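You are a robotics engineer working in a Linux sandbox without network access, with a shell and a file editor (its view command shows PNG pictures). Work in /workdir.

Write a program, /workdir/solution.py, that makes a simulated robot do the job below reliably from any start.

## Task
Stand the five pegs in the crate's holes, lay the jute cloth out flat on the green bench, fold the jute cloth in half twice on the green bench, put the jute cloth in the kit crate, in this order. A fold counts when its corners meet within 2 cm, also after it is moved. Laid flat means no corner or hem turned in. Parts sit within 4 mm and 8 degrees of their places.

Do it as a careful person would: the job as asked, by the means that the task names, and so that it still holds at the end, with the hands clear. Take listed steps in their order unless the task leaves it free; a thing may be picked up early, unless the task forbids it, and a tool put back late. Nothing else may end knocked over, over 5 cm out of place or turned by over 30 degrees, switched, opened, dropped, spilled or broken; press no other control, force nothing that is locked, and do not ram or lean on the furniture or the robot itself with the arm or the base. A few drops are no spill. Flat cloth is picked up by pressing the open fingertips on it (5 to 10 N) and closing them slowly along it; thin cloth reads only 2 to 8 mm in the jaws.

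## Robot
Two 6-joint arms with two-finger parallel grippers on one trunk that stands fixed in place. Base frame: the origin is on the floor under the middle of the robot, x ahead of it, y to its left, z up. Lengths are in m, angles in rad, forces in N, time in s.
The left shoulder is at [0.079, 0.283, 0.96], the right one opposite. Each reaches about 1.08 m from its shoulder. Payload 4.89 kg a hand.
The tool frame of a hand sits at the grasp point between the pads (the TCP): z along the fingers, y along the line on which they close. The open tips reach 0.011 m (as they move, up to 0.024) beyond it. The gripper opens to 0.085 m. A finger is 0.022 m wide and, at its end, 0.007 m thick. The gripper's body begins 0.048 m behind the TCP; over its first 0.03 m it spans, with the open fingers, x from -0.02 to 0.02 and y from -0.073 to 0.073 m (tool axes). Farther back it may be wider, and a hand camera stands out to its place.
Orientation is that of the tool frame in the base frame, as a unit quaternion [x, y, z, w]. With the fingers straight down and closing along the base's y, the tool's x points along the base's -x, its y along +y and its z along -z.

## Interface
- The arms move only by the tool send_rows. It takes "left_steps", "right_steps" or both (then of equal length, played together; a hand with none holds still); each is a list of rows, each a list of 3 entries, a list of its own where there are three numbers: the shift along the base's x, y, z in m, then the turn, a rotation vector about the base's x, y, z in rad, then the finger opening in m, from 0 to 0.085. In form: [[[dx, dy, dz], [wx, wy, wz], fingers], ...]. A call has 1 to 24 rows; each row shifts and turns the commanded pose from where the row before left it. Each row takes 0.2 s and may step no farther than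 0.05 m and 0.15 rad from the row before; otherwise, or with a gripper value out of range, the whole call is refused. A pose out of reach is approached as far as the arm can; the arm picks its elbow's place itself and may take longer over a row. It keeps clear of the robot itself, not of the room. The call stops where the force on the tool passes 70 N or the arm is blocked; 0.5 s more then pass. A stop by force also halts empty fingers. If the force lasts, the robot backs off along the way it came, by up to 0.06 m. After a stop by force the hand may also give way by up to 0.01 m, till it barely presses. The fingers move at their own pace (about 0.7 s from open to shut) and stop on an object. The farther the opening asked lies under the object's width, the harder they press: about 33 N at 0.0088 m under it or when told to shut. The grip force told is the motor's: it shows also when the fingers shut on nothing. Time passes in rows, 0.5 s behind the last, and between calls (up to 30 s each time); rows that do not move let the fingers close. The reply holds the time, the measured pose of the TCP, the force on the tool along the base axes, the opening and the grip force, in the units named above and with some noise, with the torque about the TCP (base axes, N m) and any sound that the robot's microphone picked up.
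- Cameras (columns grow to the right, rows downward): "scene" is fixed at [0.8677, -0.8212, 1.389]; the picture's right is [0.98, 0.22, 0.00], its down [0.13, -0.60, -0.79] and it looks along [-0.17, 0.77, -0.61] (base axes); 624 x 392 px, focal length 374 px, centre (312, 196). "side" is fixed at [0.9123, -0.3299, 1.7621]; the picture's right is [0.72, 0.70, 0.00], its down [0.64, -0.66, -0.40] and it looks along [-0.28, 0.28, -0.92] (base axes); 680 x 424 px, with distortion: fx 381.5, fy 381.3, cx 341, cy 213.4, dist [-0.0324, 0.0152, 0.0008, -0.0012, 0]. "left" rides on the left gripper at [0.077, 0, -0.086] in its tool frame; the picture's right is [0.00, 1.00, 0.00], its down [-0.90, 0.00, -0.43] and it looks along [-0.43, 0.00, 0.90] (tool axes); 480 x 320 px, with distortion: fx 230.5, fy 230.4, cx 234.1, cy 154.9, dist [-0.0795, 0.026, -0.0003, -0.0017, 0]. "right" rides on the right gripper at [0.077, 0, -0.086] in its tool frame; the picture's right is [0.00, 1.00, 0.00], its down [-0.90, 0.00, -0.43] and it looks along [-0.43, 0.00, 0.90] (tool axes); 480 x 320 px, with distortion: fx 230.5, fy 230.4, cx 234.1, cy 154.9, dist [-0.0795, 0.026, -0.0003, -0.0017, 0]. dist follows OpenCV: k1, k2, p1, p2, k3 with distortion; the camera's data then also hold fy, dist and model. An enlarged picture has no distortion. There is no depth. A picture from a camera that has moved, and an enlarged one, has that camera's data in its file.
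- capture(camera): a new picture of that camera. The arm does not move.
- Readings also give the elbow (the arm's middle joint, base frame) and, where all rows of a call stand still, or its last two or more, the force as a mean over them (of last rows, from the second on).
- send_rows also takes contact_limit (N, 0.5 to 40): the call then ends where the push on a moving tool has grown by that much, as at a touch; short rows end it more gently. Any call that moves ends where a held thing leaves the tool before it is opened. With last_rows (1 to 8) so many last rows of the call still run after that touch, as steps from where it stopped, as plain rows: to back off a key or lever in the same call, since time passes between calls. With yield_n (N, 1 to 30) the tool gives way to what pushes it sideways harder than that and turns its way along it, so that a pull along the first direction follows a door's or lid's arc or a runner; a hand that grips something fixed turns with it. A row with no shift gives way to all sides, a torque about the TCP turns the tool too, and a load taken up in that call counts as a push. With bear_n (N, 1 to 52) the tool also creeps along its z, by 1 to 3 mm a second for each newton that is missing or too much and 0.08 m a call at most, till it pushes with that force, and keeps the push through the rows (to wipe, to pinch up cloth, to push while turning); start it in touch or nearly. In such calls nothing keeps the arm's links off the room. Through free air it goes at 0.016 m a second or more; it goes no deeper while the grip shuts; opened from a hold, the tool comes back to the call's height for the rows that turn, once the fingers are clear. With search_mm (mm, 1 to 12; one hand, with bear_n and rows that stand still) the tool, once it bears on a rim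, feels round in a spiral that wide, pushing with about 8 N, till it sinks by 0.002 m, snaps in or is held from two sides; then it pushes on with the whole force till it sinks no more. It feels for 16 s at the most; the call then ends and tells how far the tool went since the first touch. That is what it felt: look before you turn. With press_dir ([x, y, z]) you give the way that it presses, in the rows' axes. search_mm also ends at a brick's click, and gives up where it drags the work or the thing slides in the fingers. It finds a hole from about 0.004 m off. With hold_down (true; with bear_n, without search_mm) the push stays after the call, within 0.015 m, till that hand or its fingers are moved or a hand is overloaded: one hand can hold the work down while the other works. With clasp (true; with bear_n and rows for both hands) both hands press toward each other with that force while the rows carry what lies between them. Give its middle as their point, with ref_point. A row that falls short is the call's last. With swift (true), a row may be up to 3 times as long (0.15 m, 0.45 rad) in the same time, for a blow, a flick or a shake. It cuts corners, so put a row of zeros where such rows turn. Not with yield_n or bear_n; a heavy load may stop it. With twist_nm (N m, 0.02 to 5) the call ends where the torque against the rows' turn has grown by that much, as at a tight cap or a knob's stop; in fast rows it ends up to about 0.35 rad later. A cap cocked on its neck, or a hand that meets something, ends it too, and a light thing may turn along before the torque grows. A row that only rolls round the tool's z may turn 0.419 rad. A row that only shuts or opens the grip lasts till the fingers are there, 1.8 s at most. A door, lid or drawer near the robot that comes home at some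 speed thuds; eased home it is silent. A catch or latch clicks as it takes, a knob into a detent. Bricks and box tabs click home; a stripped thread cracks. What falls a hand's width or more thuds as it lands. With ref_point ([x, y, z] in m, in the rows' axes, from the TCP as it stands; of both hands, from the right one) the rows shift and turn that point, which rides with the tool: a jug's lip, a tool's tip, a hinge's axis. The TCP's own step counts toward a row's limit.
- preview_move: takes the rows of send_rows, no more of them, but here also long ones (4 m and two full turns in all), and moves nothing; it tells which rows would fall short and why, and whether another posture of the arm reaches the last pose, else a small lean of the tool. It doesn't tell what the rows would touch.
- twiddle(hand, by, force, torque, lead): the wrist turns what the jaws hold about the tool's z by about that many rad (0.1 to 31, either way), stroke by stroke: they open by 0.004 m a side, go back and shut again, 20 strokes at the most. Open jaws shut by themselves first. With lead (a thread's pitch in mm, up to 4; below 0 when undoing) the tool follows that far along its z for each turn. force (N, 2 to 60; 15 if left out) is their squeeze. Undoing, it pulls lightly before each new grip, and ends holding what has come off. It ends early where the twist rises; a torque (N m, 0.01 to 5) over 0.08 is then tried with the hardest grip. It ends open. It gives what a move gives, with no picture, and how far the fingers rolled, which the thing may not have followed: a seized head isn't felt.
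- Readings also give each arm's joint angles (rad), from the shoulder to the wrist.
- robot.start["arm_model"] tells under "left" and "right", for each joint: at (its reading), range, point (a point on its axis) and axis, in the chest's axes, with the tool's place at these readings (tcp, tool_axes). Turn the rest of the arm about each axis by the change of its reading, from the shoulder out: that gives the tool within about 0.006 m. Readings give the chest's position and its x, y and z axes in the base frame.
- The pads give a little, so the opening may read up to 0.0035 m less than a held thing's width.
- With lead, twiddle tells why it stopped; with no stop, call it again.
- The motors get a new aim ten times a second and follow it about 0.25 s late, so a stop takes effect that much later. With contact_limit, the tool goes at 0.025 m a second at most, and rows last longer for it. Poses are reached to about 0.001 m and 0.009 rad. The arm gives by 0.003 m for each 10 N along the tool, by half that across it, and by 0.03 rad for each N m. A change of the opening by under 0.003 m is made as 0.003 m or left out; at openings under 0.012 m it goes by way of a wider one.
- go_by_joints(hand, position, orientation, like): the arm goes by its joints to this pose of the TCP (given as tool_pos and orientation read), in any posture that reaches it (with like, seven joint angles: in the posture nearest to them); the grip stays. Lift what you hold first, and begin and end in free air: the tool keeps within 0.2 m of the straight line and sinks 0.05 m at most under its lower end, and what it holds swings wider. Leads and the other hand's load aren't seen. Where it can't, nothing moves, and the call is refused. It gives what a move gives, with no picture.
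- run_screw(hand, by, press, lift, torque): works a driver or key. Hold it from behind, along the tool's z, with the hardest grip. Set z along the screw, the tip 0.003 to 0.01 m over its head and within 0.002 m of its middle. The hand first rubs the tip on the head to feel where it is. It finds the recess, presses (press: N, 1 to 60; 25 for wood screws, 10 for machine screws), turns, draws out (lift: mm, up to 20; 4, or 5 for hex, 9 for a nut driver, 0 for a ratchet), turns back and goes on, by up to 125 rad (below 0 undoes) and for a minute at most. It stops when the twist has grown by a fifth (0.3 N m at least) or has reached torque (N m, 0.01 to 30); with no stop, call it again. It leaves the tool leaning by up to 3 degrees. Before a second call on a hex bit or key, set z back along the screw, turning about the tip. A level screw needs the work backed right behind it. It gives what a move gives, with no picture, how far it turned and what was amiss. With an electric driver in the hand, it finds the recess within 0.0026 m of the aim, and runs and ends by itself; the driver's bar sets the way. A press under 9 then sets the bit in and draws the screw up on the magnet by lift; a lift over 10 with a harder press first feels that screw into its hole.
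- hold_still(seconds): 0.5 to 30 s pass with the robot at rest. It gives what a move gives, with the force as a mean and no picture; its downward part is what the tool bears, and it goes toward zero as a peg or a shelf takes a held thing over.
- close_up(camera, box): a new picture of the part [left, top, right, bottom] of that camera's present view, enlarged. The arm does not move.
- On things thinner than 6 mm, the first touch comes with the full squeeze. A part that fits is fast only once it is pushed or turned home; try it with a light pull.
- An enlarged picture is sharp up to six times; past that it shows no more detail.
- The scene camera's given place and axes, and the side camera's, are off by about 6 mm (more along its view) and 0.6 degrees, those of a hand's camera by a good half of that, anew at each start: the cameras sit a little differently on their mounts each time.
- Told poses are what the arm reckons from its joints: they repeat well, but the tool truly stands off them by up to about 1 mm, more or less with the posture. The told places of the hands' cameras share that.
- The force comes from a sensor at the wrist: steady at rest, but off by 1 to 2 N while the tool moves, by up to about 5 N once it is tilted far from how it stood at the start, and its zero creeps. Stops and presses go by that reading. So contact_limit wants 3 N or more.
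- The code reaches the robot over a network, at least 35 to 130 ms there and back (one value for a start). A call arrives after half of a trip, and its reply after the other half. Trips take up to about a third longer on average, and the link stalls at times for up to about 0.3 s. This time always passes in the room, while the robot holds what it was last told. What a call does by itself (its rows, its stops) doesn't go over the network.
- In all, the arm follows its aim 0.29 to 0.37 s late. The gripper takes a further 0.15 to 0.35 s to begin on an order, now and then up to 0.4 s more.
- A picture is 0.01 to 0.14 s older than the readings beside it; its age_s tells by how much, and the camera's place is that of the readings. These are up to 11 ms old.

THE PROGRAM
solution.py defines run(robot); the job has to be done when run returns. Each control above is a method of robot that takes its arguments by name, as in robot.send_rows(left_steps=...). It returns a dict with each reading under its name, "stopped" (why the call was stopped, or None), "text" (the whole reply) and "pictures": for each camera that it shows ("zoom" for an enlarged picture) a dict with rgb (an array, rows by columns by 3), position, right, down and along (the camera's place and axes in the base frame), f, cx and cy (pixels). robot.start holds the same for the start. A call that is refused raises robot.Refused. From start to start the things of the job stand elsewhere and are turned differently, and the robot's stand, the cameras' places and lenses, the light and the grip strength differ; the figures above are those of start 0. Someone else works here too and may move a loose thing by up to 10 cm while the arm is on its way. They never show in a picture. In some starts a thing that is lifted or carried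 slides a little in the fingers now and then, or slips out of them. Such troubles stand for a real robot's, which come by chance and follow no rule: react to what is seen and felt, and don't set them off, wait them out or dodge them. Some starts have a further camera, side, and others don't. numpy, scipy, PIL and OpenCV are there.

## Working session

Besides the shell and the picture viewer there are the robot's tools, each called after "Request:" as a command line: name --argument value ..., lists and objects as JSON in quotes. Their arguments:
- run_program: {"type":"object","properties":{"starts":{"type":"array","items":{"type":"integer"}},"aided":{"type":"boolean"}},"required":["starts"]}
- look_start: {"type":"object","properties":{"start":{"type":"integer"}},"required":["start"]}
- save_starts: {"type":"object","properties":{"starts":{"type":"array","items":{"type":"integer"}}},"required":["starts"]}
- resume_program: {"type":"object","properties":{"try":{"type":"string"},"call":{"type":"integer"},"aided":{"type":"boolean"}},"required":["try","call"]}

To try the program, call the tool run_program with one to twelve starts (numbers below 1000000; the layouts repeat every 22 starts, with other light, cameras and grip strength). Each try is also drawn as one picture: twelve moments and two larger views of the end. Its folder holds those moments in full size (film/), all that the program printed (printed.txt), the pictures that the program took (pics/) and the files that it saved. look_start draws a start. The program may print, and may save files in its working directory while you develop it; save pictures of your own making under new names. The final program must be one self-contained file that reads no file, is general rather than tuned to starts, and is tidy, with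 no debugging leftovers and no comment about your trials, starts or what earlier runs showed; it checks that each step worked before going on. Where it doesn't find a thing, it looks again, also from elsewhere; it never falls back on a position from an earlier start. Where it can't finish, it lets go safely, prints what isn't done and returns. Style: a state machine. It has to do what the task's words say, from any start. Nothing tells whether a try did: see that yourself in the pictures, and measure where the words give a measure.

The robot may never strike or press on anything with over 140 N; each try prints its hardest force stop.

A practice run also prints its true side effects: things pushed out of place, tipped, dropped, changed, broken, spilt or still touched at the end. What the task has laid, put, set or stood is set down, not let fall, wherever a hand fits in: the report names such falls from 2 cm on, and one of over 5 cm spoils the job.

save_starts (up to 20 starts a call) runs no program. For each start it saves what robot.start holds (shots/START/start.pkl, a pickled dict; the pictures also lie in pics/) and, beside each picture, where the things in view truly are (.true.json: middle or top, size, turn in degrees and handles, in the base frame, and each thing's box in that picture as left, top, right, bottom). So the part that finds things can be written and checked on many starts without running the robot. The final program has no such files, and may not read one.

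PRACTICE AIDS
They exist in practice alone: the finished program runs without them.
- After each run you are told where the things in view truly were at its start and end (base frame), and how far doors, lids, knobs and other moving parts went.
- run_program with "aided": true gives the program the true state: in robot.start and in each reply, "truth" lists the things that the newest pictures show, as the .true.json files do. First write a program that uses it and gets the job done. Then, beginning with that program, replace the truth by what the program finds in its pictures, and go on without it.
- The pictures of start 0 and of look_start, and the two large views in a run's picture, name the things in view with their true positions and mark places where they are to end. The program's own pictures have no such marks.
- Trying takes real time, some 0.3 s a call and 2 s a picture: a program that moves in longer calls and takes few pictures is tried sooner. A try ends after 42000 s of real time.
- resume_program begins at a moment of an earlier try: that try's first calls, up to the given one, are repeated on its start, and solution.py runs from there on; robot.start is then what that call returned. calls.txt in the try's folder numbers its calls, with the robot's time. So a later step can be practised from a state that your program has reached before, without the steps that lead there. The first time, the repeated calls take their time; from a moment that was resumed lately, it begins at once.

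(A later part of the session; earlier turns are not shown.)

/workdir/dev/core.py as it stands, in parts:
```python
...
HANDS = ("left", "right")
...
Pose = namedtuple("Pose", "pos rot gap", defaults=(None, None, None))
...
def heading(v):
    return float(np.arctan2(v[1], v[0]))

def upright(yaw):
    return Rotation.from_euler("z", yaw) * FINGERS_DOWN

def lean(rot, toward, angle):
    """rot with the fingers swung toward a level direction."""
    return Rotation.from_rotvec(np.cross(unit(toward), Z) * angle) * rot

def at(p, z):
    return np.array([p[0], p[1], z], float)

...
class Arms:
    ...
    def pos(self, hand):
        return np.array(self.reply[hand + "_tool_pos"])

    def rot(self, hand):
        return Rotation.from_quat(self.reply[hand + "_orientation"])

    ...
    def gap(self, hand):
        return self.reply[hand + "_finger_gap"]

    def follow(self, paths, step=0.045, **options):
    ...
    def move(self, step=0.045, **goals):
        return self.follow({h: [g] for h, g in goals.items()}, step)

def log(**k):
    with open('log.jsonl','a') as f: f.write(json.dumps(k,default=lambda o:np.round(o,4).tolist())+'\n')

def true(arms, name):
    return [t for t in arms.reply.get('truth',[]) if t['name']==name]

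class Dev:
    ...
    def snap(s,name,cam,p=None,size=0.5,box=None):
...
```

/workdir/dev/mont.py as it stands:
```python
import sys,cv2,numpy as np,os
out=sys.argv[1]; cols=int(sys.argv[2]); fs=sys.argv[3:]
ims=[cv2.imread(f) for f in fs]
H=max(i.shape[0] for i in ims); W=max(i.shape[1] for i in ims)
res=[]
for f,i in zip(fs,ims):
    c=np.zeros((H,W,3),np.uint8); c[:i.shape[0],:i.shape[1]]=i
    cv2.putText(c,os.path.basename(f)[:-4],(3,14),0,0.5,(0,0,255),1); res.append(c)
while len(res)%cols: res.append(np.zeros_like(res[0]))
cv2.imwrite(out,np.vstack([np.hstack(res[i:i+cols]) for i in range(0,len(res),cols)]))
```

View /workdir/start0/pics/000_side.png

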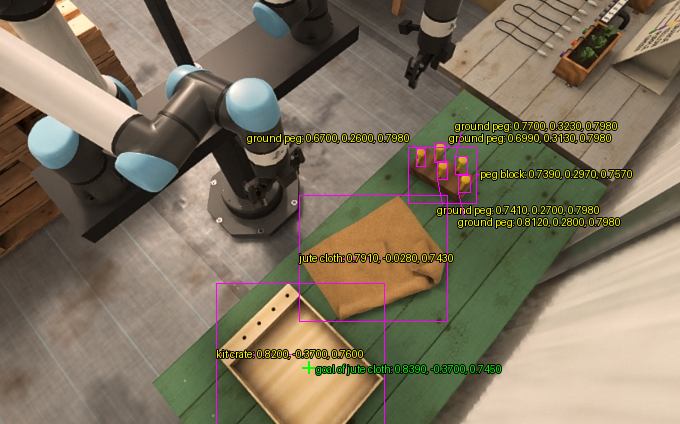

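```bash
cd /workdir; cat > dev/lay.py <<'E'
import json,glob,numpy as np,pickle
def things(s):
    T=[]
    for f in sorted(glob.glob(f'/workdir/shots/{s}/pics/*.true.json')): T+=json.load(open(f))['things']
    return T
def layout(s):
    T=[t for k in (s%22,s%22+22) if k<40 for t in things(k)]
    P=sorted({tuple(map(float,t['centre'])) for t in T if t['name']=='ground peg'})
    B=[t for t in T if t['name']=='peg block']
    return dict(pegs=np.array(P),block=B[0] if B else None,cloth=[t for t in T if t['name']=='jute cloth'][0],bench=[t for t in T if t['name']=='green bench'][0],crate=[t for t in T if t['name']=='kit crate' and 'centre' in t][0])
if __name__=='__main__':
    for s in range(22):
        L=layout(s); B=L['block']
        print(s,L['bench']['top'][:2],L['crate']['centre'][:2],L['crate']['yaw'],B and (B['centre'][:2],B['yaw']),np.round(L['pegs'][:,:2]*1000).astype(int).tolist(), np.round(np.array(L['cloth']['own_corners'])[:2,:2]*1000).astype(int).tolist())
E
python3 dev/lay.py; python3 -c "
import pickle
for s in (0,1,5,23,30):
    S=pickle.load(open(f'shots/{s}/start.pkl','rb')); print(S['chest position'],S['left_tool_pos'],S['right_tool_pos'],list(S['pictures']))
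print(S['arm_model']['left']); print(S.keys())"
```

```text
0 [0.86, -0.01] [0.82, -0.37] -90.0 ([0.739, 0.297], -82.0) [[670, 260], [699, 313], [741, 270], [770, 323], [812, 280]] [[688, 161], [610, -175]]
1 [0.91, -0.11] [0.87, -0.47] -90.0 None [[729, 130], [744, 188], [796, 157], [811, 215], [863, 184]] [[655, 8], [742, -325]]
2 [0.86, -0.01] [0.82, -0.37] -90.0 ([0.779, 0.332], -72.0) [[718, 284], [737, 340], [786, 306], [806, 363], [855, 328]] [[634, 144], [635, -200]]
3 [0.86, -0.01] [0.82, -0.37] -90.0 ([0.766, 0.336], -127.0) [[691, 360], [749, 316], [749, 376], [806, 273], [806, 333]] [[724, 157], [723, -187]]
4 [0.86, -0.01] [0.82, -0.37] -90.0 ([0.759, 0.257], -74.0) [[696, 211], [718, 267], [765, 231], [787, 287], [835, 250]] [[744, 189], [679, -149]]
5 [0.86, -0.01] [0.82, -0.37] -90.0 ([0.874, 0.338], -58.0) [[826, 277], [830, 336], [887, 315], [891, 375], [947, 354]] [[682, 116], [769, -217]]
6 [0.86, -0.06] [0.82, -0.42] -90.0 ([0.796, 0.286], -82.0) [[727, 250], [756, 302], [798, 260], [827, 312], [869, 270]] [[647, 92], [644, -252]]
7 [0.86, -0.01] [0.82, -0.37] -90.0 ([0.793, 0.284], -69.0) [[733, 233], [750, 291], [801, 259], [818, 316], [868, 284]] [[707, 133], [672, -209]]
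8 [0.86, 0.09] [0.82, -0.27] -90.0 ([0.77, 0.348], -78.0) [[704, 307], [729, 361], [774, 322], [799, 377], [844, 337]] [[658, 272], [693, -70]]
9 [0.86, 0.04] [0.82, -0.32] -90.0 ([0.861, 0.334], -63.0) [[807, 277], [818, 336], [872, 309], [882, 368], [936, 341]] [[692, 269], [674, -75]]
10 [0.86, -0.01] [0.82, -0.37] -90.0 ([0.793, 0.262], -109.0) [[715, 261], [764, 295], [783, 238], [832, 272], [851, 215]] [[709, 209], [681, -134]]
11 [0.86, -0.01] [0.82, -0.37] -90.0 ([0.746, 0.252], -91.0) [[672, 226], [709, 274], [744, 225], [781, 273], [816, 224]] [[751, 191], [670, -143]]
12 [0.86, -0.01] [0.82, -0.37] -90.0 ([0.894, 0.259], -97.0) [[817, 242], [859, 285], [889, 233], [931, 276], [960, 224]] [[694, 107], [747, -233]]
13 [0.86, -0.01] [0.82, -0.37] -90.0 ([0.752, 0.306], -95.0) [[676, 286], [717, 330], [748, 279], [788, 324], [820, 273]] [[682, 133], [675, -211]]
14 [0.86, -0.01] [0.82, -0.37] -90.0 ([0.816, 0.264], -95.0) [[740, 243], [780, 288], [812, 237], [852, 282], [884, 231]] [[603, 159], [603, -185]]
15 [0.86, -0.01] [0.82, -0.37] -90.0 ([0.716, 0.279], -54.0) [[672, 214], [673, 274], [730, 256], [731, 316], [789, 298]] [[633, 159], [718, -175]]
16 [0.86, -0.01] [0.82, -0.37] -90.0 ([0.875, 0.268], -88.0) [[802, 238], [836, 287], [874, 241], [908, 290], [946, 244]] [[734, 187], [658, -149]]
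17 [0.86, 0.04] [0.82, -0.32] -90.0 ([0.771, 0.344], -76.0) [[707, 300], [730, 355], [776, 317], [800, 373], [846, 335]] [[654, 192], [655, -152]]
18 [0.86, -0.01] [0.82, -0.37] -90.0 ([0.888, 0.285], -76.0) [[823, 242], [846, 297], [893, 259], [916, 314], [963, 276]] [[655, 137], [723, -200]]
19 [0.86, -0.01] [0.82, -0.37] -90.0 ([0.868, 0.258], -107.0) [[790, 254], [839, 290], [859, 233], [908, 268], [928, 212]] [[701, 188], [671, -155]]
20 [0.86, -0.01] [0.82, -0.37] -90.0 ([0.72, 0.321], -87.0) [[648, 292], [681, 341], [719, 295], [753, 344], [791, 298]] [[655, 131], [682, -213]]
21 [0.86, 0.09] [0.82, -0.27] -90.0 None [[624, 374], [663, 419], [695, 368], [735, 413], [767, 362]] [[669, 278], [710, -63]]
[0.0, -0.0001, 0.96] [0.5626, 0.3533, 0.999] [0.5439, -0.1363, 1.0129] ['scene', 'right', 'left', 'side']
[0.0, 0.0, 0.9599] [0.3994, 0.5953, 1.0697] [0.5206, -0.2081, 1.036] ['scene', 'right', 'left', 'side']
[-0.0001, 0.0001, 0.96] [0.6042, 0.3243, 1.0918] [0.5461, -0.1248, 1.03] ['scene', 'right', 'left', 'side']
[0.0001, 0.0001, 0.96] [0.3953, 0.5966, 1.0446] [0.627, -0.3687, 1.0324] ['scene', 'right', 'left', 'side']
[0.0, -0.0, 0.9599] [0.647, 0.4002, 1.0573] [0.5543, -0.0845, 1.0078] ['scene', 'right', 'left', 'side']
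{'at': [-0.19652, 0.20647, 0.0, 1.56102, 1.76802, 1.57097, -0.19635], 'range': [[-2.96706, 2.96706], [-1.65806, 1.95477], [0.0, 0.0], [0.03491, 2.86234], [-1.15192, 4.76475], [-2.96706, 2.96706], [-3.05433, 3.05433]], 'point': [[0.06, 0.42, 0.0], [0.087, 0.2847, 0.0], [0.087, 0.2847, 0.0], [0.1468, 0.4302, 0.416], [0.5239, 0.5052, 0.3393], [0.5487, 0.3807, 0.3393], [0.6468, 0.4002, 0.2394]], 'axis': [[0.0, 0.0, -1.0], [-0.1953, 0.9807, 0.0], [0.0, 0.0, 0.0], [-0.1953, 0.9807, 0.0], [0.1953, -0.9807, 0.0], [0.9807, 0.1953, 0.0004], [-0.0003, -0.0003, 1.0]], 'slides': [False, False, False, False, False, False, False], 'tcp': [0.6468, 0.4003, 0.0973], 'tool_axes': [[-1.0, -0.0003, -0.0003], [-0.0003, 1.0, 0.0003], [0.0003, 0.0003, -1.0]]}
dict_keys(['stopped', 'text', 'clock', 'left_tool_pos', 'left_orientation', 'left_ft_force', 'left_torque', 'left_finger_gap', 'left_gripper_force', 'left_joint angles', 'left_elbow', 'right_tool_pos', 'right_orientation', 'right_ft_force', 'right_torque', 'right_finger_gap', 'right_gripper_force', 'right_joint angles', 'right_elbow', 'chest position', 'chest axes', 'pictures', 'arm_model'])
```

```bash
cd /workdir; cat > dev/p0.py <<'E'
BZ=0.74
def run(robot):
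    try: job(robot)
    except Halt: print('halt')
def pegs_true(arms):
    T=arms.robot.capture(camera='left')['truth']
    return [t for t in T if t['name']=='ground peg']
def job(robot):
    arms=Arms(robot); dv=Dev(arms)
    cr=np.array([t for t in true(arms,'kit crate') if 'centre' in t][0]['centre']); rail=at(cr-0.145*X,0.78)
    arms.move(left=Pose(np.array([0.62,0.3,1.0]),upright(0),0.085),right=Pose(at(rail,0.92),upright(0),0.085))
    for h in HANDS:
        dv.snap('f_'+h,h); dv.snap('fa_'+h,h,box=[100,160,220,240]); dv.snap('fb_'+h,h,box=[260,160,380,240])
    for k,(yaw,tilt,d) in enumerate([(0,0,0.1),(0,0.6,0.08),(1.3,0,0.12),(-1.3,0,0.12),(2.6,-0.2,0.1),(0,0,0.22),(0.5,0.5,0.2)]):
        R=lean(upright(yaw),[np.cos(yaw),np.sin(yaw),0],tilt)
        arms.move(right=Pose(rail-R.apply([-0.01,0,d+0.03]),R)); dv.snap('h%d'%k,'right')
    P=pegs_true(arms); log(P=P); P.sort(key=lambda t:t['centre'][0]); p=np.array(P[0]['centre'])
    yaw=heading(p-[0.06,0.42,0]); a=np.array([np.cos(yaw),np.sin(yaw),0]); R=lean(upright(yaw),a,0.3)
    head=at(p,0.847); z=R.apply(Z)
    arms.move(left=Pose(head-z*0.07,R,0.045),right=Pose(np.array([0.72,-0.2,0.93]),lean(upright(np.pi/2),Y,0.9),0.035)); dv.snap('a_over','left'); dv.snap('a_overz','left',at(p,0.83),0.12)
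    arms.move(left=Pose(head-z*0.008),step=0.02); arms.follow({'left':[Pose(gap=0.0)]}); log(gap=arms.gap('left'),F=arms.reply['left_ft_force'])
    arms.move(left=Pose(arms.pos('left')+0.06*Z),step=0.02); log(gap=arms.gap('left'),F=arms.reply['left_ft_force'])
    H=np.array([0.72,0.0,0.91]); RL=lean(upright(-np.pi/2),-Y,0.3); RR=lean(upright(np.pi/2),Y,0.9)
    arms.move(left=Pose(H-RL.apply(Z)*0.008,RL)); G=H-0.042*Z
    arms.move(right=Pose(G-RR.apply(Z)*0.008-0.08*Y,RR))
    dv.snap('b_l','left'); dv.snap('b_r','right'); dv.snap('b_rz','right',H-0.05*Z,0.13); dv.snap('b_lz','left',H-0.09*Z,0.05); dv.snap('b_s','scene',H,0.35)
    arms.move(right=Pose(G-RR.apply(Z)*0.008),step=0.02); arms.follow({'right':[Pose(gap=0.0)]}); log(gap=arms.gap('right'),F=arms.reply['right_ft_force'])
    dv.snap('c_s','scene',H,0.3); dv.snap('c_r','right')
    arms.follow({'left':[Pose(gap=0.045),Pose(arms.pos('left')-RL.apply(Z)*0.08)]}); dv.snap('d_l','left'); dv.snap('d_r','right'); log(P=pegs_true(arms))
    R=lean(upright(0),X,0.9)
    arms.move(right=Pose(rail+0.075*Z-R.apply(Z)*0.008,R)); dv.snap('e_r','right'); dv.snap('e_rz','right',rail+0.005*Z,0.05)
E
cat dev/core.py dev/p0.py > solution.py
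```

```text
(no output)
```

Request:
run_program --starts '[0,2,5]' --aided true

```text
start 0: the program ran to its end; ended at 17 s after 16 calls; force stops 0; side effects: none; picture: runs/016_start0/film.png
truly, at the start (base frame, m): ground peg middle [0.67, 0.26, 0.798], turned -82.0 degrees; ground peg middle [0.699, 0.313, 0.798], turned -82.0 degrees; ground peg middle [0.741, 0.27, 0.798], turned -82.0 degrees; ground peg middle [0.77, 0.323, 0.798], turned -82.0 degrees; ground peg middle [0.812, 0.28, 0.798], turned -82.0 degrees; jute cloth middle [0.791, -0.028, 0.743], its own corners [[0.688, 0.161, 0.741], [0.61, -0.175, 0.742], [0.663, -0.083, 0.742], [0.806, 0.04, 0.743]], 56% lying open; green bench top [0.86, -0.01, 0.74], turned -90.0 degrees; kit crate top [0.839, -0.37, 0.745], turned -90.0 degrees; peg block middle [0.739, 0.297, 0.757], turned -82.0 degrees; kit crate middle [0.82, -0.37, 0.76], turned -90.0 degrees
truly, at the end (base frame, m): ground peg middle [0.67, 0.26, 0.798], turned -82.0 degrees; ground peg middle [0.699, 0.313, 0.798], turned -82.0 degrees; ground peg middle [0.741, 0.27, 0.798], turned -82.0 degrees; ground peg middle [0.77, 0.323, 0.798], turned -82.0 degrees; ground peg middle [0.812, 0.28, 0.798], turned -82.0 degrees; jute cloth middle [0.791, -0.028, 0.743], its own corners [[0.688, 0.161, 0.741], [0.61, -0.175, 0.742], [0.663, -0.083, 0.742], [0.806, 0.04, 0.743]], 56% lying open; green bench top [0.86, -0.01, 0.74], turned -90.0 degrees; kit crate top [0.839, -0.37, 0.745], turned -90.0 degrees; kit crate middle [0.82, -0.37, 0.76], turned -90.0 degrees; peg block middle [0.739, 0.297, 0.757], turned -82.0 degrees
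halt

start 2: the program ran to its end; ended at 17 s after 16 calls; force stops 0; side effects: none; picture: runs/016_start2/film.png
truly, at the start (base frame, m): ground peg middle [0.718, 0.284, 0.798], turned -72.0 degrees; ground peg middle [0.737, 0.34, 0.798], turned -72.0 degrees; ground peg middle [0.786, 0.306, 0.798], turned -72.0 degrees; ground peg middle [0.806, 0.363, 0.798], turned -72.0 degrees; ground peg middle [0.855, 0.328, 0.798], turned -72.0 degrees; jute cloth middle [0.778, -0.016, 0.744], its own corners [[0.634, 0.144, 0.741], [0.635, -0.2, 0.742], [0.666, -0.099, 0.742], [0.775, 0.054, 0.743]], 55% lying open; green bench top [0.86, -0.01, 0.74], turned -90.0 degrees; kit crate top [0.839, -0.37, 0.745], turned -90.0 degrees; peg block middle [0.779, 0.332, 0.757], turned -72.0 degrees; kit crate middle [0.82, -0.37, 0.76], turned -90.0 degrees
truly, at the end (base frame, m): ground peg middle [0.718, 0.284, 0.798], turned -72.0 degrees; ground peg middle [0.737, 0.34, 0.798], turned -72.0 degrees; ground peg middle [0.786, 0.306, 0.798], turned -72.0 degrees; ground peg middle [0.806, 0.363, 0.798], turned -72.0 degrees; ground peg middle [0.855, 0.328, 0.798], turned -72.0 degrees; jute cloth middle [0.778, -0.016, 0.744], its own corners [[0.634, 0.144, 0.741], [0.635, -0.2, 0.742], [0.666, -0.099, 0.742], [0.775, 0.054, 0.743]], 55% lying open; green bench top [0.86, -0.01, 0.74], turned -90.0 degrees; kit crate top [0.839, -0.37, 0.745], turned -90.0 degrees; kit crate middle [0.82, -0.37, 0.76], turned -90.0 degrees; peg block middle [0.779, 0.332, 0.757], turned -72.0 degrees
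halt

start 5: the program ran to its end; ended at 16 s after 16 calls; force stops 0; side effects: none; picture: runs/016_start5/film.png
truly, at the start (base frame, m): ground peg middle [0.826, 0.277, 0.798], turned -58.0 degrees; ground peg middle [0.83, 0.336, 0.798], turned -58.0 degrees; ground peg middle [0.887, 0.315, 0.798], turned -58.0 degrees; ground peg middle [0.891, 0.375, 0.798], turned -58.0 degrees; ground peg middle [0.947, 0.354, 0.798], turned -58.0 degrees; jute cloth middle [0.862, -0.003, 0.744], its own corners [[0.682, 0.116, 0.741], [0.769, -0.217, 0.742], [0.774, -0.111, 0.742], [0.843, 0.064, 0.743]], 56% lying open; green bench top [0.86, -0.01, 0.74], turned -90.0 degrees; kit crate top [0.839, -0.37, 0.745], turned -90.0 degrees; peg block middle [0.874, 0.338, 0.757], turned -58.0 degrees; kit crate middle [0.82, -0.37, 0.76], turned -90.0 degrees
truly, at the end (base frame, m): ground peg middle [0.826, 0.277, 0.798], turned -58.0 degrees; ground peg middle [0.83, 0.336, 0.798], turned -58.0 degrees; ground peg middle [0.887, 0.315, 0.798], turned -58.0 degrees; ground peg middle [0.891, 0.375, 0.798], turned -58.0 degrees; ground peg middle [0.947, 0.354, 0.798], turned -58.0 degrees; jute cloth middle [0.862, -0.003, 0.744], its own corners [[0.682, 0.116, 0.741], [0.769, -0.217, 0.742], [0.774, -0.111, 0.742], [0.843, 0.064, 0.743]], 56% lying open; green bench top [0.86, -0.01, 0.74], turned -90.0 degrees; kit crate top [0.839, -0.37, 0.745], turned -90.0 degrees; kit crate middle [0.82, -0.37, 0.76], turned -90.0 degrees; peg block middle [0.874, 0.338, 0.757], turned -58.0 degrees
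halt
```

```bash
cd /workdir; tail -1 runs/016_start0/log.jsonl | cut -c1-400; sed -i 's/\[(0,0,0.1),(0,0.6,0.08),(1.3,0,0.12),(-1.3,0,0.12),(2.6,-0.2,0.1),(0,0,0.22),(0.5,0.5,0.2)\]/[(0,0,0.1),(0,0.6,0.08),(-1.3,0,0.12),(1.3,0,0.12),(2.6,-0.2,0.1),(0.3,0,0.2),(0.5,0.5,0.2)]/' dev/p0.py; cat dev/core.py dev/p0.py > solution.py
```

```text
{"t": 16.8, "odd": ["right hand out of reach, approached as far as the arm can: row 15 (row 15: joint 6 at its end (1 is at the shoulder); short by 0.001 m and 0.105 rad)"]}
```

Request:
run_program --starts '[0,2,5]' --aided true

```text
start 0: the program ran to its end; ended at 43 s after 50 calls; force stops 0; side effects: ground peg0 is still touched; picture: runs/017_start0/film.png
truly, at the start (base frame, m): ground peg middle [0.67, 0.26, 0.798], turned -82.0 degrees; ground peg middle [0.699, 0.313, 0.798], turned -82.0 degrees; ground peg middle [0.741, 0.27, 0.798], turned -82.0 degrees; ground peg middle [0.77, 0.323, 0.798], turned -82.0 degrees; ground peg middle [0.812, 0.28, 0.798], turned -82.0 degrees; jute cloth middle [0.791, -0.028, 0.743], its own corners [[0.688, 0.161, 0.741], [0.61, -0.175, 0.742], [0.663, -0.083, 0.742], [0.806, 0.04, 0.743]], 56% lying open; green bench top [0.86, -0.01, 0.74], turned -90.0 degrees; kit crate top [0.839, -0.37, 0.745], turned -90.0 degrees; peg block middle [0.739, 0.297, 0.757], turned -82.0 degrees; kit crate middle [0.82, -0.37, 0.76], turned -90.0 degrees
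truly, at the end (base frame, m): ground peg middle [0.677, -0.37, 0.847], turned 107.0 degrees; ground peg middle [0.699, 0.313, 0.798], turned -82.0 degrees; ground peg middle [0.741, 0.27, 0.798], turned -82.0 degrees; ground peg middle [0.77, 0.323, 0.798], turned -82.0 degrees; ground peg middle [0.812, 0.28, 0.798], turned -82.0 degrees; jute cloth middle [0.791, -0.028, 0.743], its own corners [[0.688, 0.161, 0.741], [0.61, -0.175, 0.742], [0.663, -0.083, 0.742], [0.806, 0.04, 0.743]], 56% lying open; green bench top [0.86, -0.01, 0.74], turned -90.0 degrees; kit crate top [0.839, -0.37, 0.745], turned -90.0 degrees; kit crate middle [0.82, -0.37, 0.76], turned -90.0 degrees; peg block middle [0.739, 0.297, 0.757], turned -82.0 degrees

start 2: the program ran to its end; ended at 44 s after 50 calls; force stops 0; side effects: ground peg0 is still touched; picture: runs/017_start2/film.png
truly, at the start (base frame, m): ground peg middle [0.718, 0.284, 0.798], turned -72.0 degrees; ground peg middle [0.737, 0.34, 0.798], turned -72.0 degrees; ground peg middle [0.786, 0.306, 0.798], turned -72.0 degrees; ground peg middle [0.806, 0.363, 0.798], turned -72.0 degrees; ground peg middle [0.855, 0.328, 0.798], turned -72.0 degrees; jute cloth middle [0.778, -0.016, 0.744], its own corners [[0.634, 0.144, 0.741], [0.635, -0.2, 0.742], [0.666, -0.099, 0.742], [0.775, 0.054, 0.743]], 55% lying open; green bench top [0.86, -0.01, 0.74], turned -90.0 degrees; kit crate top [0.839, -0.37, 0.745], turned -90.0 degrees; peg block middle [0.779, 0.332, 0.757], turned -72.0 degrees; kit crate middle [0.82, -0.37, 0.76], turned -90.0 degrees
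truly, at the end (base frame, m): ground peg middle [0.674, -0.37, 0.847], turned 120.0 degrees; ground peg middle [0.737, 0.34, 0.798], turned -72.0 degrees; ground peg middle [0.786, 0.306, 0.798], turned -72.0 degrees; ground peg middle [0.806, 0.363, 0.798], turned -72.0 degrees; ground peg middle [0.855, 0.328, 0.798], turned -72.0 degrees; jute cloth middle [0.778, -0.016, 0.744], its own corners [[0.634, 0.144, 0.741], [0.635, -0.2, 0.742], [0.666, -0.099, 0.742], [0.775, 0.054, 0.743]], 55% lying open; green bench top [0.86, -0.01, 0.74], turned -90.0 degrees; kit crate top [0.839, -0.37, 0.745], turned -90.0 degrees; kit crate middle [0.82, -0.37, 0.76], turned -90.0 degrees; peg block middle [0.779, 0.332, 0.757], turned -72.0 degrees

start 5: the program ran to its end; ended at 41 s after 50 calls; force stops 0; side effects: ground peg0 is still touched; picture: runs/017_start5/film.png
truly, at the start (base frame, m): ground peg middle [0.826, 0.277, 0.798], turned -58.0 degrees; ground peg middle [0.83, 0.336, 0.798], turned -58.0 degrees; ground peg middle [0.887, 0.315, 0.798], turned -58.0 degrees; ground peg middle [0.891, 0.375, 0.798], turned -58.0 degrees; ground peg middle [0.947, 0.354, 0.798], turned -58.0 degrees; jute cloth middle [0.862, -0.003, 0.744], its own corners [[0.682, 0.116, 0.741], [0.769, -0.217, 0.742], [0.774, -0.111, 0.742], [0.843, 0.064, 0.743]], 56% lying open; green bench top [0.86, -0.01, 0.74], turned -90.0 degrees; kit crate top [0.839, -0.37, 0.745], turned -90.0 degrees; peg block middle [0.874, 0.338, 0.757], turned -58.0 degrees; kit crate middle [0.82, -0.37, 0.76], turned -90.0 degrees
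truly, at the end (base frame, m): ground peg middle [0.676, -0.371, 0.848], turned 134.0 degrees; ground peg middle [0.83, 0.336, 0.798], turned -58.0 degrees; ground peg middle [0.887, 0.315, 0.798], turned -58.0 degrees; ground peg middle [0.891, 0.375, 0.798], turned -58.0 degrees; ground peg middle [0.947, 0.354, 0.798], turned -58.0 degrees; jute cloth middle [0.862, -0.003, 0.744], its own corners [[0.682, 0.116, 0.741], [0.769, -0.217, 0.742], [0.774, -0.111, 0.742], [0.843, 0.064, 0.743]], 56% lying open; green bench top [0.86, -0.01, 0.74], turned -90.0 degrees; kit crate top [0.839, -0.37, 0.745], turned -90.0 degrees; kit crate middle [0.82, -0.37, 0.76], turned -90.0 degrees; peg block middle [0.874, 0.338, 0.757], turned -58.0 degrees
```

```bash
cd /workdir/runs/017_start0; cut -c1-330 log.jsonl; python3 ../../dev/mont.py /tmp/m.png 3 a_over.png a_overz.png b_l.png b_r.png b_rz.png b_lz.png c_s.png c_r.png d_l.png d_r.png e_r.png e_rz.png; python3 ../../dev/mont.py /tmp/m2.png 3 f_right.png fa_right.png fb_right.png h0.png h1.png h2.png h4.png h5.png h6.png; ls pics | head
```

```text
{"P": [{"name": "ground peg", "centre": [0.67, 0.26, 0.798], "size": [0.024, 0.024, 0.106], "yaw": -82.0, "tilt": 3, "foot_top_z": [0.744, 0.852]}, {"name": "ground peg", "centre": [0.699, 0.313, 0.798], "size": [0.024, 0.024, 0.106], "yaw": -82.0, "tilt": 3, "foot_top_z": [0.744, 0.852]}, {"name": "ground peg", "centre": [0.741
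{"gap": 0.0235, "F": [-0.7, 0.3, 0.7]}
{"gap": 0.0235, "F": [-0.3, 0.2, 0.0]}
{"gap": 0.0088, "F": [2.2, -2.3, 0.7]}
{"P": [{"name": "ground peg", "centre": [0.719, 0.002, 0.861], "size": [0.024, 0.024, 0.106], "yaw": -159.0, "tilt": 1, "foot_top_z": [0.808, 0.914]}, {"name": "ground peg", "centre": [0.699, 0.313, 0.798], "size": [0.024, 0.024, 0.106], "yaw": -82.0, "tilt": 3, "foot_top_z": [0.744, 0.852]}, {"name": "ground peg", "centre": [0.
000_left.json
000_left.png
000_right.json
000_right.png
000_scene.json
000_scene.png
000_side.json
000_side.png
002_left.json
002_left.png
```

View /tmp/m.png

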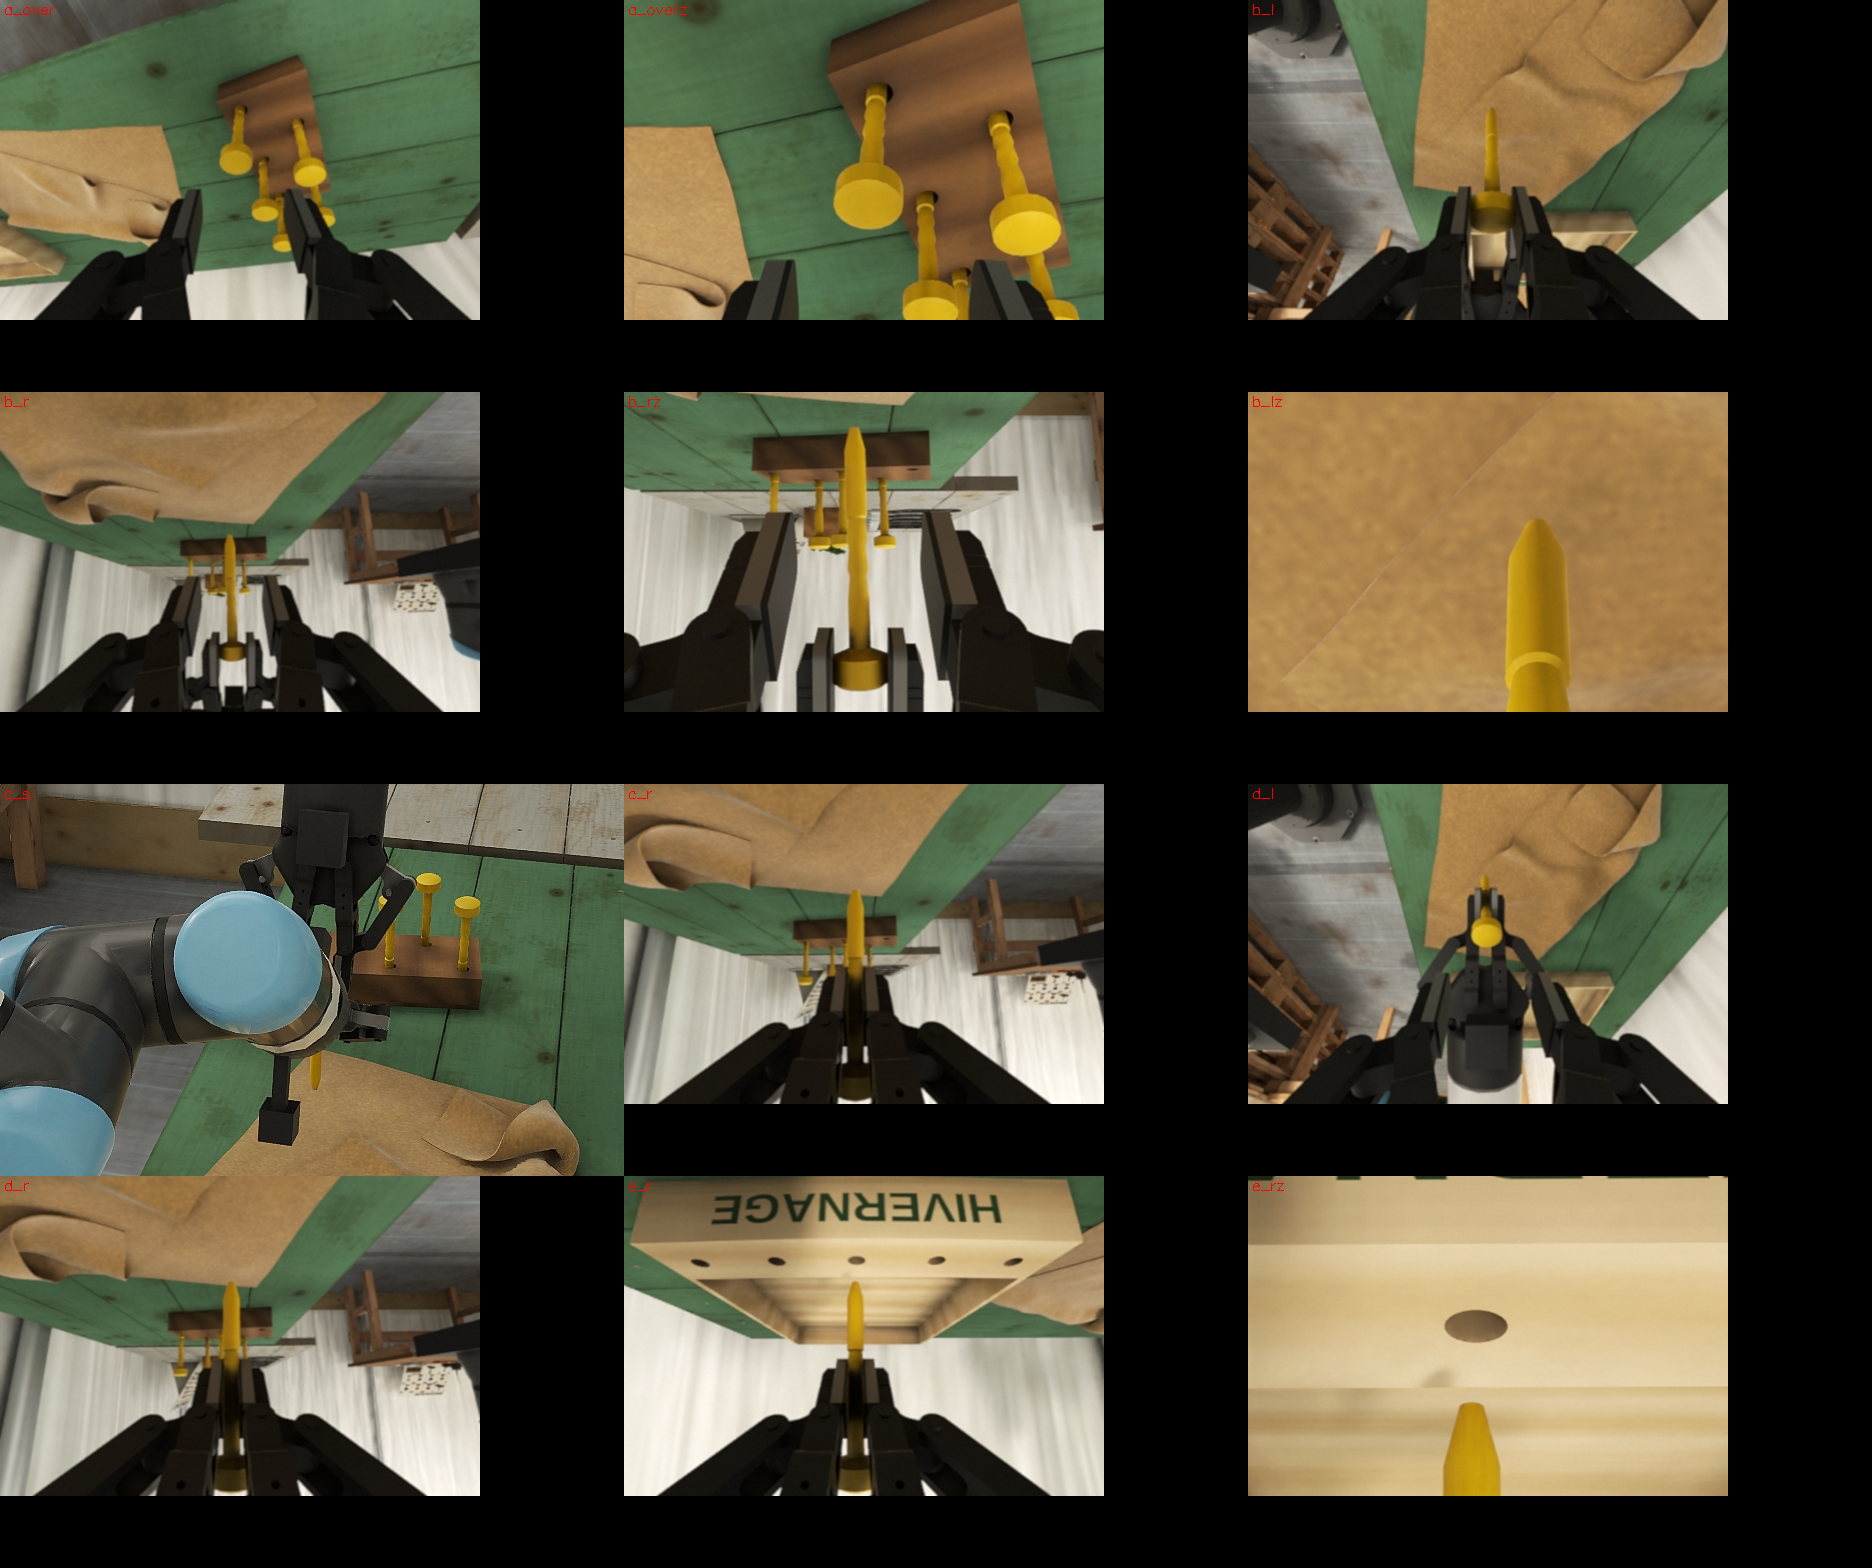

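View /tmp/m2.png

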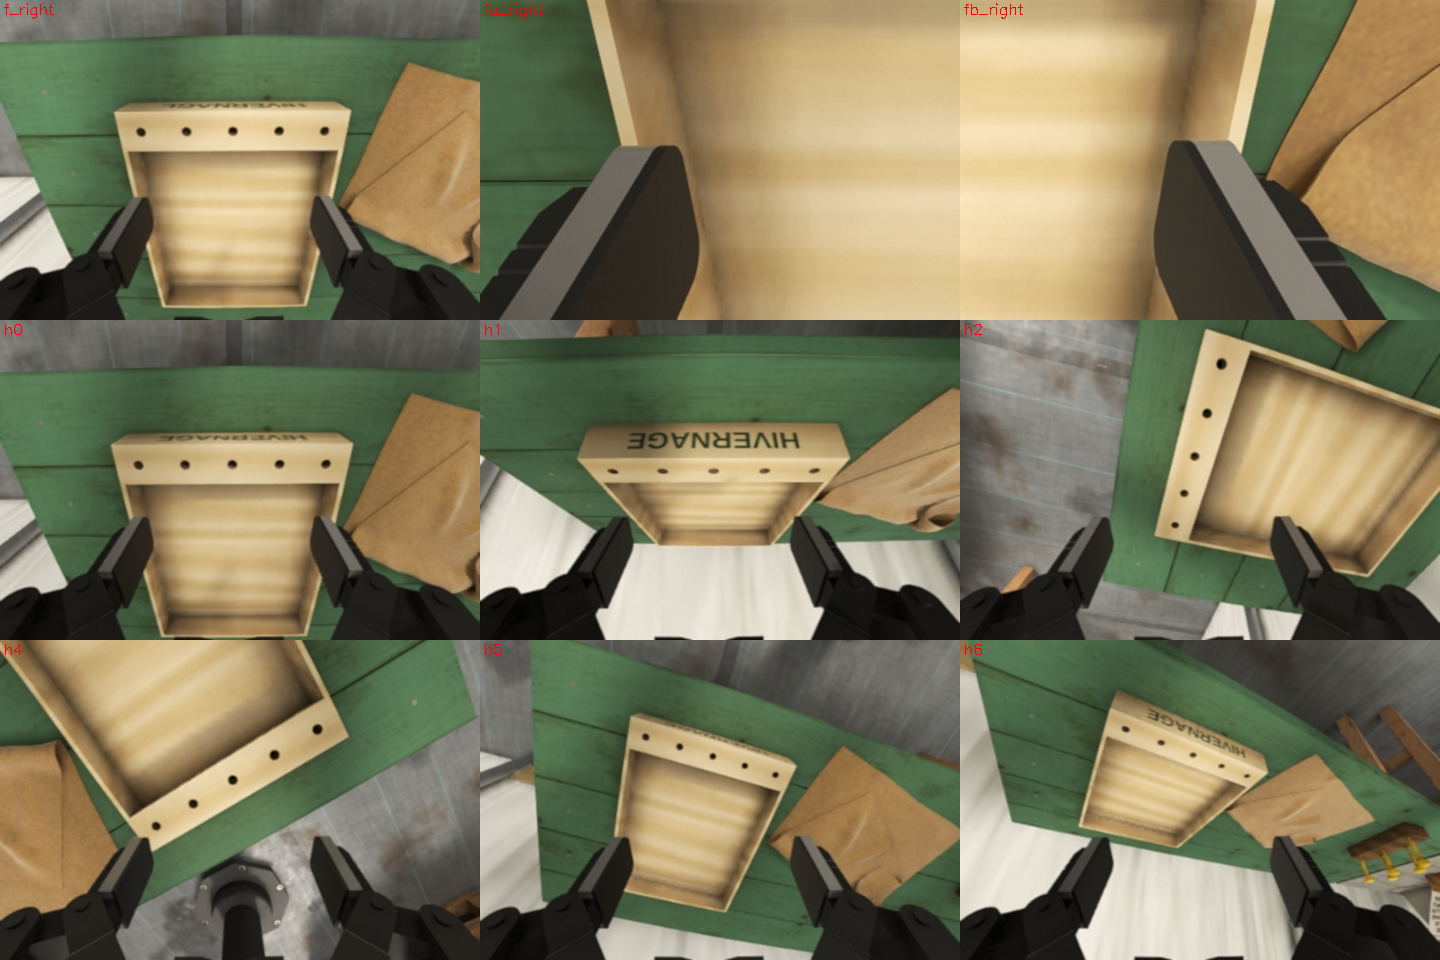

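```bash
cd /workdir; ls runs/017_start0/pics | tr '\n' ' '; cat runs/017_start0/pics/002_left.json; echo; cat runs/017_start0/pics/003*.json; echo; head -30 runs/017_start0/calls.txt | cut -c1-150; python3 -c "
import pickle,cv2
print(cv2.__version__)
S=pickle.load(open('shots/3/start.pkl','rb'))
for k,p in S['pictures'].items(): print(k,{a:b for a,b in p.items() if a!='rgb'})"
```

```text
000_left.json 000_left.png 000_right.json 000_right.png 000_scene.json 000_scene.png 000_side.json 000_side.png 002_left.json 002_left.png 003_zoom.json 003_zoom.png 004_zoom.json 004_zoom.png 005_right.json 005_right.png 006_zoom.json 006_zoom.png 007_zoom.json 007_zoom.png 009_right.json 009_right.png 012_right.json 012_right.png 014_right.json 014_right.png 017_right.json 017_right.png 019_right.json 019_right.png 022_right.json 022_right.png 024_right.json 024_right.png 025_left.json 025_left.png 027_left.json 027_left.png 028_left.json 028_left.png 029_zoom.json 029_zoom.png 037_left.json 037_left.png 038_right.json 038_right.png 039_right.json 039_right.png 040_zoom.json 040_zoom.png 041_left.json 041_left.png 042_zoom.json 042_zoom.png 043_zoom.json 043_zoom.png 047_zoom.json 047_zoom.png 048_right.json 048_right.png 050_left.json 050_left.png 051_right.json 051_right.png 052_left.json 052_left.png 055_right.json 055_right.png 056_right.json 056_right.png 057_zoom.json 057_zoom.png {"position": [0.5431, 0.3001, 1.0865], "right": [0.0033, 1.0, -0.0006], "down": [0.9027, -0.0027, 0.4303], "along": [0.4303, -0.002, -0.9027], "f": 230.5, "cx": 234.1, "cy": 154.9, "fy": 230.4, "dist": [-0.0795, 0.026, -0.0003, -0.0017, 0], "model": "radial", "age_s": 0.073}
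{"position": [0.543, 0.3001, 1.0865], "right": [0.0034, 1.0, -0.0008], "down": [0.9025, -0.0027, 0.4305], "along": [0.4305, -0.0021, -0.9025], "f": 890.2, "cx": 534.2, "cy": -19.8, "age_s": 0.076}
1 2.1 s send_rows
2 2.2 s capture
3 2.2 s close_up
4 2.3 s close_up
5 2.4 s capture
6 2.5 s close_up
7 2.5 s close_up
8 3.5 s send_rows
9 3.5 s capture
10 5.3 s send_rows
11 5.3 s capture
12 8.3 s send_rows
13 8.3 s capture
14 12.9 s send_rows
15 12.9 s capture
16 15.7 s send_rows
17 15.7 s capture
18 19.9 s send_rows
19 19.9 s capture
20 21.5 s send_rows
21 21.5 s capture
22 21.6 s capture
23 24.1 s send_rows
24 24.1 s capture
25 24.2 s capture
26 24.3 s close_up
27 25.8 s send_rows
28 28.1 s send_rows
29 29.4 s send_rows
30 32.1 s send_rows
4.12.0
scene {'position': array([0.8976, 0.7146, 1.4315]), 'right': array([-0.9474,  0.32  ,  0.    ]), 'down': array([ 0.1975,  0.5848, -0.7868]), 'along': array([-0.2518, -0.7454, -0.6172]), 'f': 409.5, 'cx': 312.0, 'cy': 196.0, 'age_s': 0.021}
right {'position': array([ 0.468 , -0.1276,  1.1631]), 'right': array([4.e-04, 1.e+00, 2.e-04]), 'down': array([ 9.028e-01, -4.000e-04,  4.301e-01]), 'along': array([ 0.4301,  0.    , -0.9028]), 'f': 230.5, 'cx': 234.1, 'cy': 154.9, 'fy': 230.4, 'dist': array([-0.0795,  0.026 , -0.0003, -0.0017,  0.    ]), 'model': 'radial', 'age_s': 0.041}
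left {'position': array([0.5515, 0.3707, 1.1265]), 'right': array([-3.0e-04,  1.0e+00, -1.4e-03]), 'down': array([9.032e-01, 8.000e-04, 4.293e-01]), 'along': array([ 0.4293, -0.0011, -0.9032]), 'f': 230.5, 'cx': 234.1, 'cy': 154.9, 'fy': 230.4, 'dist': array([-0.0795,  0.026 , -0.0003, -0.0017,  0.    ]), 'model': 'radial', 'age_s': 0.043}
side {'position': array([0.9636, 0.1106, 1.8092]), 'right': array([-0.4013,  0.9159,  0.    ]), 'down': array([ 0.8609,  0.3772, -0.3415]), 'along': array([-0.3128, -0.1371, -0.9399]), 'f': 438.8, 'cx': 341.0, 'cy': 213.4, 'fy': 438.6, 'dist': array([-0.0324,  0.0152,  0.0008, -0.0012,  0.    ]), 'model': 'radial', 'age_s': 0.034}
```

```bash
cd /workdir; cat > dev/view.py <<'E'
import json,cv2,numpy as np
from scipy.spatial.transform import Rotation
def load(path):
    p=json.load(open(path+'.json')); p['rgb']=cv2.imread(path+'.png')[:,:,::-1].copy(); return p
class View:
    def __init__(s,p,mount=np.zeros(6)):
        s.p=p; s.rgb=p['rgb']; A=np.array([p['right'],p['down'],p['along']],float)
        s.pos=np.array(p['position'])+mount[:3]@A; s.A=Rotation.from_rotvec(mount[3:]).as_matrix().T@A
        s.K=np.array([[p['f'],0,p['cx']-0.5],[0,p.get('fy',p['f']),p['cy']-0.5],[0,0,1]]); s.dist=np.array(p.get('dist',np.zeros(5)),float)
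    def pixels(s,P):
        Q=(np.reshape(P,(-1,3))-s.pos)@s.A.T
        return cv2.projectPoints(Q,np.zeros(3),np.zeros(3),s.K,s.dist)[0].reshape(np.shape(P)[:-1]+(2,))
    def rays(s,uv):
        q=cv2.undistortPoints(np.reshape(uv,(-1,1,2)).astype(float),s.K,s.dist).reshape(-1,2)
        return (np.c_[q,np.ones(len(q))]@s.A).reshape(np.shape(uv)[:-1]+(3,))
    def onto(s,uv,z):
        r=s.rays(uv); return s.pos+r*((z-s.pos[2])/r[...,2:])
E
cat > /tmp/ba.py <<'E'
import sys; sys.path.insert(0,'/workdir/dev')
from view import *
import glob
from scipy.optimize import least_squares
np.set_printoptions(precision=2,suppress=True,linewidth=200)
def blob(v,P):
    u,w=v.pixels(P); g=v.rgb[:,:,0].astype(float)
    r=int(0.012*v.K[0,0]/np.linalg.norm(P-v.pos))+2
    for it in range(3):
        a,b=int(round(u)),int(round(w)); W=g[b-r:b+r+1,a-r:a+r+1]; bg=np.median(W)
        m=np.clip(((bg-W)/(bg-W.min())-0.25)/0.3,0,1); yy,xx=np.mgrid[-r:r+1,-r:r+1]; m*=xx**2+yy**2<=r*r
        u,w=a+(m*xx).sum()/m.sum(),b+(m*yy).sum()/m.sum(); r=int(0.008*v.K[0,0]/np.linalg.norm(P-v.pos))+2
    return u,w
for s in (0,2,5):
    fs=sorted(glob.glob(f'/workdir/runs/017_start{s}/pics/*_right.png'))[2:9]
    pics=[load(f[:-4]) for f in fs]
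    H0=np.array([[0.675,-0.37+k*0.045,0.78] for k in range(-2,3)])
    obs=[np.array([blob(View(p),h) for h in H0]) for p in pics]
    for use in (range(7),[0,2,3],[0,1,2,3],[0,2,3,5]):
        def res(x): return np.r_[np.concatenate([(View(pics[k],x[:6]).pixels(x[6:].reshape(5,3))-obs[k]).ravel() for k in use])/0.15,x[:3]/0.004,x[3:6]/0.006]
        r=least_squares(res,np.r_[np.zeros(6),H0.ravel()],x_scale=1e-3)
        Hh=r.x[6:].reshape(5,3)*1000
        print(s,list(use),'rms %.2f'%(r.fun[:-6].std()*0.15),r.x[:3]*1000,np.degrees(r.x[3:6]),Hh.mean(0),np.diff(Hh[:,1]))
E
python3 /tmp/ba.py
```

```text
0 [0, 1, 2, 3, 4, 5, 6] rms 0.08 [ 1.31 -1.49  0.56] [-0.08 -0.08  0.37] [ 676.93 -370.4   779.69] [48.06 48.13 48.1  48.08]
0 [0, 2, 3] rms 0.04 [ 0.7  -2.75 -0.39] [-0.04  0.09  0.02] [ 677.   -370.38  775.45] [49.   49.08 49.03 48.96]
0 [0, 1, 2, 3] rms 0.06 [ 1.81 -0.28  0.59] [ 0.14 -0.19  0.27] [ 676.96 -370.37  780.15] [48.   48.05 47.99 48.01]
0 [0, 2, 3, 5] rms 0.06 [ 0.51 -1.7   1.89] [0.03 0.13 0.06] [ 676.95 -370.37  777.85] [48.14 48.18 48.15 48.12]
2 [0, 1, 2, 3, 4, 5, 6] rms 1.25 [-7.99 -0.09 -6.03] [-1.19  0.71 -1.85] [ 677.28 -370.53  784.92] [49.29 49.72 49.84 44.77]
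2 [0, 2, 3] rms 0.05 [-6.08  2.04  2.05] [-0.1   0.02  0.06] [ 677.41 -370.01  779.13] [48.7  48.69 48.78 48.62]
2 [0, 1, 2, 3] rms 1.29 [-10.92   2.4  -41.09] [-1.6   1.18 -2.64] [ 677.68 -370.53  789.81] [55.67 56.57 56.65 49.58]
2 [0, 2, 3, 5] rms 0.05 [-6.6   3.27  2.52] [-0.03  0.15  0.13] [ 677.37 -370.03  781.9 ] [48.09 48.1  48.17 48.06]
5 [0, 1, 2, 3, 4, 5, 6] rms 0.14 [-1.62 -0.21  3.85] [ 0.17 -0.07 -0.45] [ 676.13 -369.4   779.27] [47.93 48.05 47.98 47.9 ]
5 [0, 2, 3] rms 0.04 [-1.84 -1.21 -0.35] [ 0.03 -0.05 -0.  ] [ 676.11 -369.53  777.46] [49.05 49.12 49.11 49.04]
5 [0, 1, 2, 3] rms 0.11 [-3.58 -0.45  6.2 ] [ 0.21  0.37 -0.16] [ 676.03 -369.48  778.93] [47.41 47.59 47.59 47.55]
5 [0, 2, 3, 5] rms 0.06 [-0.61  0.38  0.06] [ 0.06 -0.32 -0.14] [ 676.07 -369.52  781.56] [48.28 48.29 48.26 48.22]
```

```bash
cd /workdir; cat > dev/p1.py <<'E'
def run(robot):
    arms=Arms(robot); dv=Dev(arms)
    def peg():
        T=robot.capture(camera='right')['truth']; P=[t for t in T if t['name']=='ground peg']
        t=min(P,key=lambda t:t['centre'][1]); return [t['centre'],t['tilt'],t['foot_top_z']]
    def go(paths,**k):
        try: arms.follow(paths,**k)
        except Halt: pass
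    p=peg(); p0=arms.pos('right')+np.array([0.6765-p[0][0],-0.37-p[0][1],0.784-p[2][0]]); R=arms.rot('right')
    for dx,dy in [(0,0),(2,0),(-2,0),(0,2),(3.5,0),(-3.5,0),(0,3.5),(5,0),(-5,0)]:
        q=p0+np.array([dx,dy,0])/1000
        go({'right':[Pose(q,R)]},step=0.02)
        go({'right':[Pose(q-0.042*Z,R)]},step=0.004,contact_limit=6)
        log(d=[dx,dy],moved=arms.pos('right')-q,F=arms.reply['right_ft_force'],peg=peg())
        go({'right':[Pose(at(arms.pos('right'),p0[2]),R)]},step=0.01)
        log(up=peg(),e=arms.pos('right')-q)
E
cat dev/core.py dev/p1.py > solution.py
```

```text
(no output)
```

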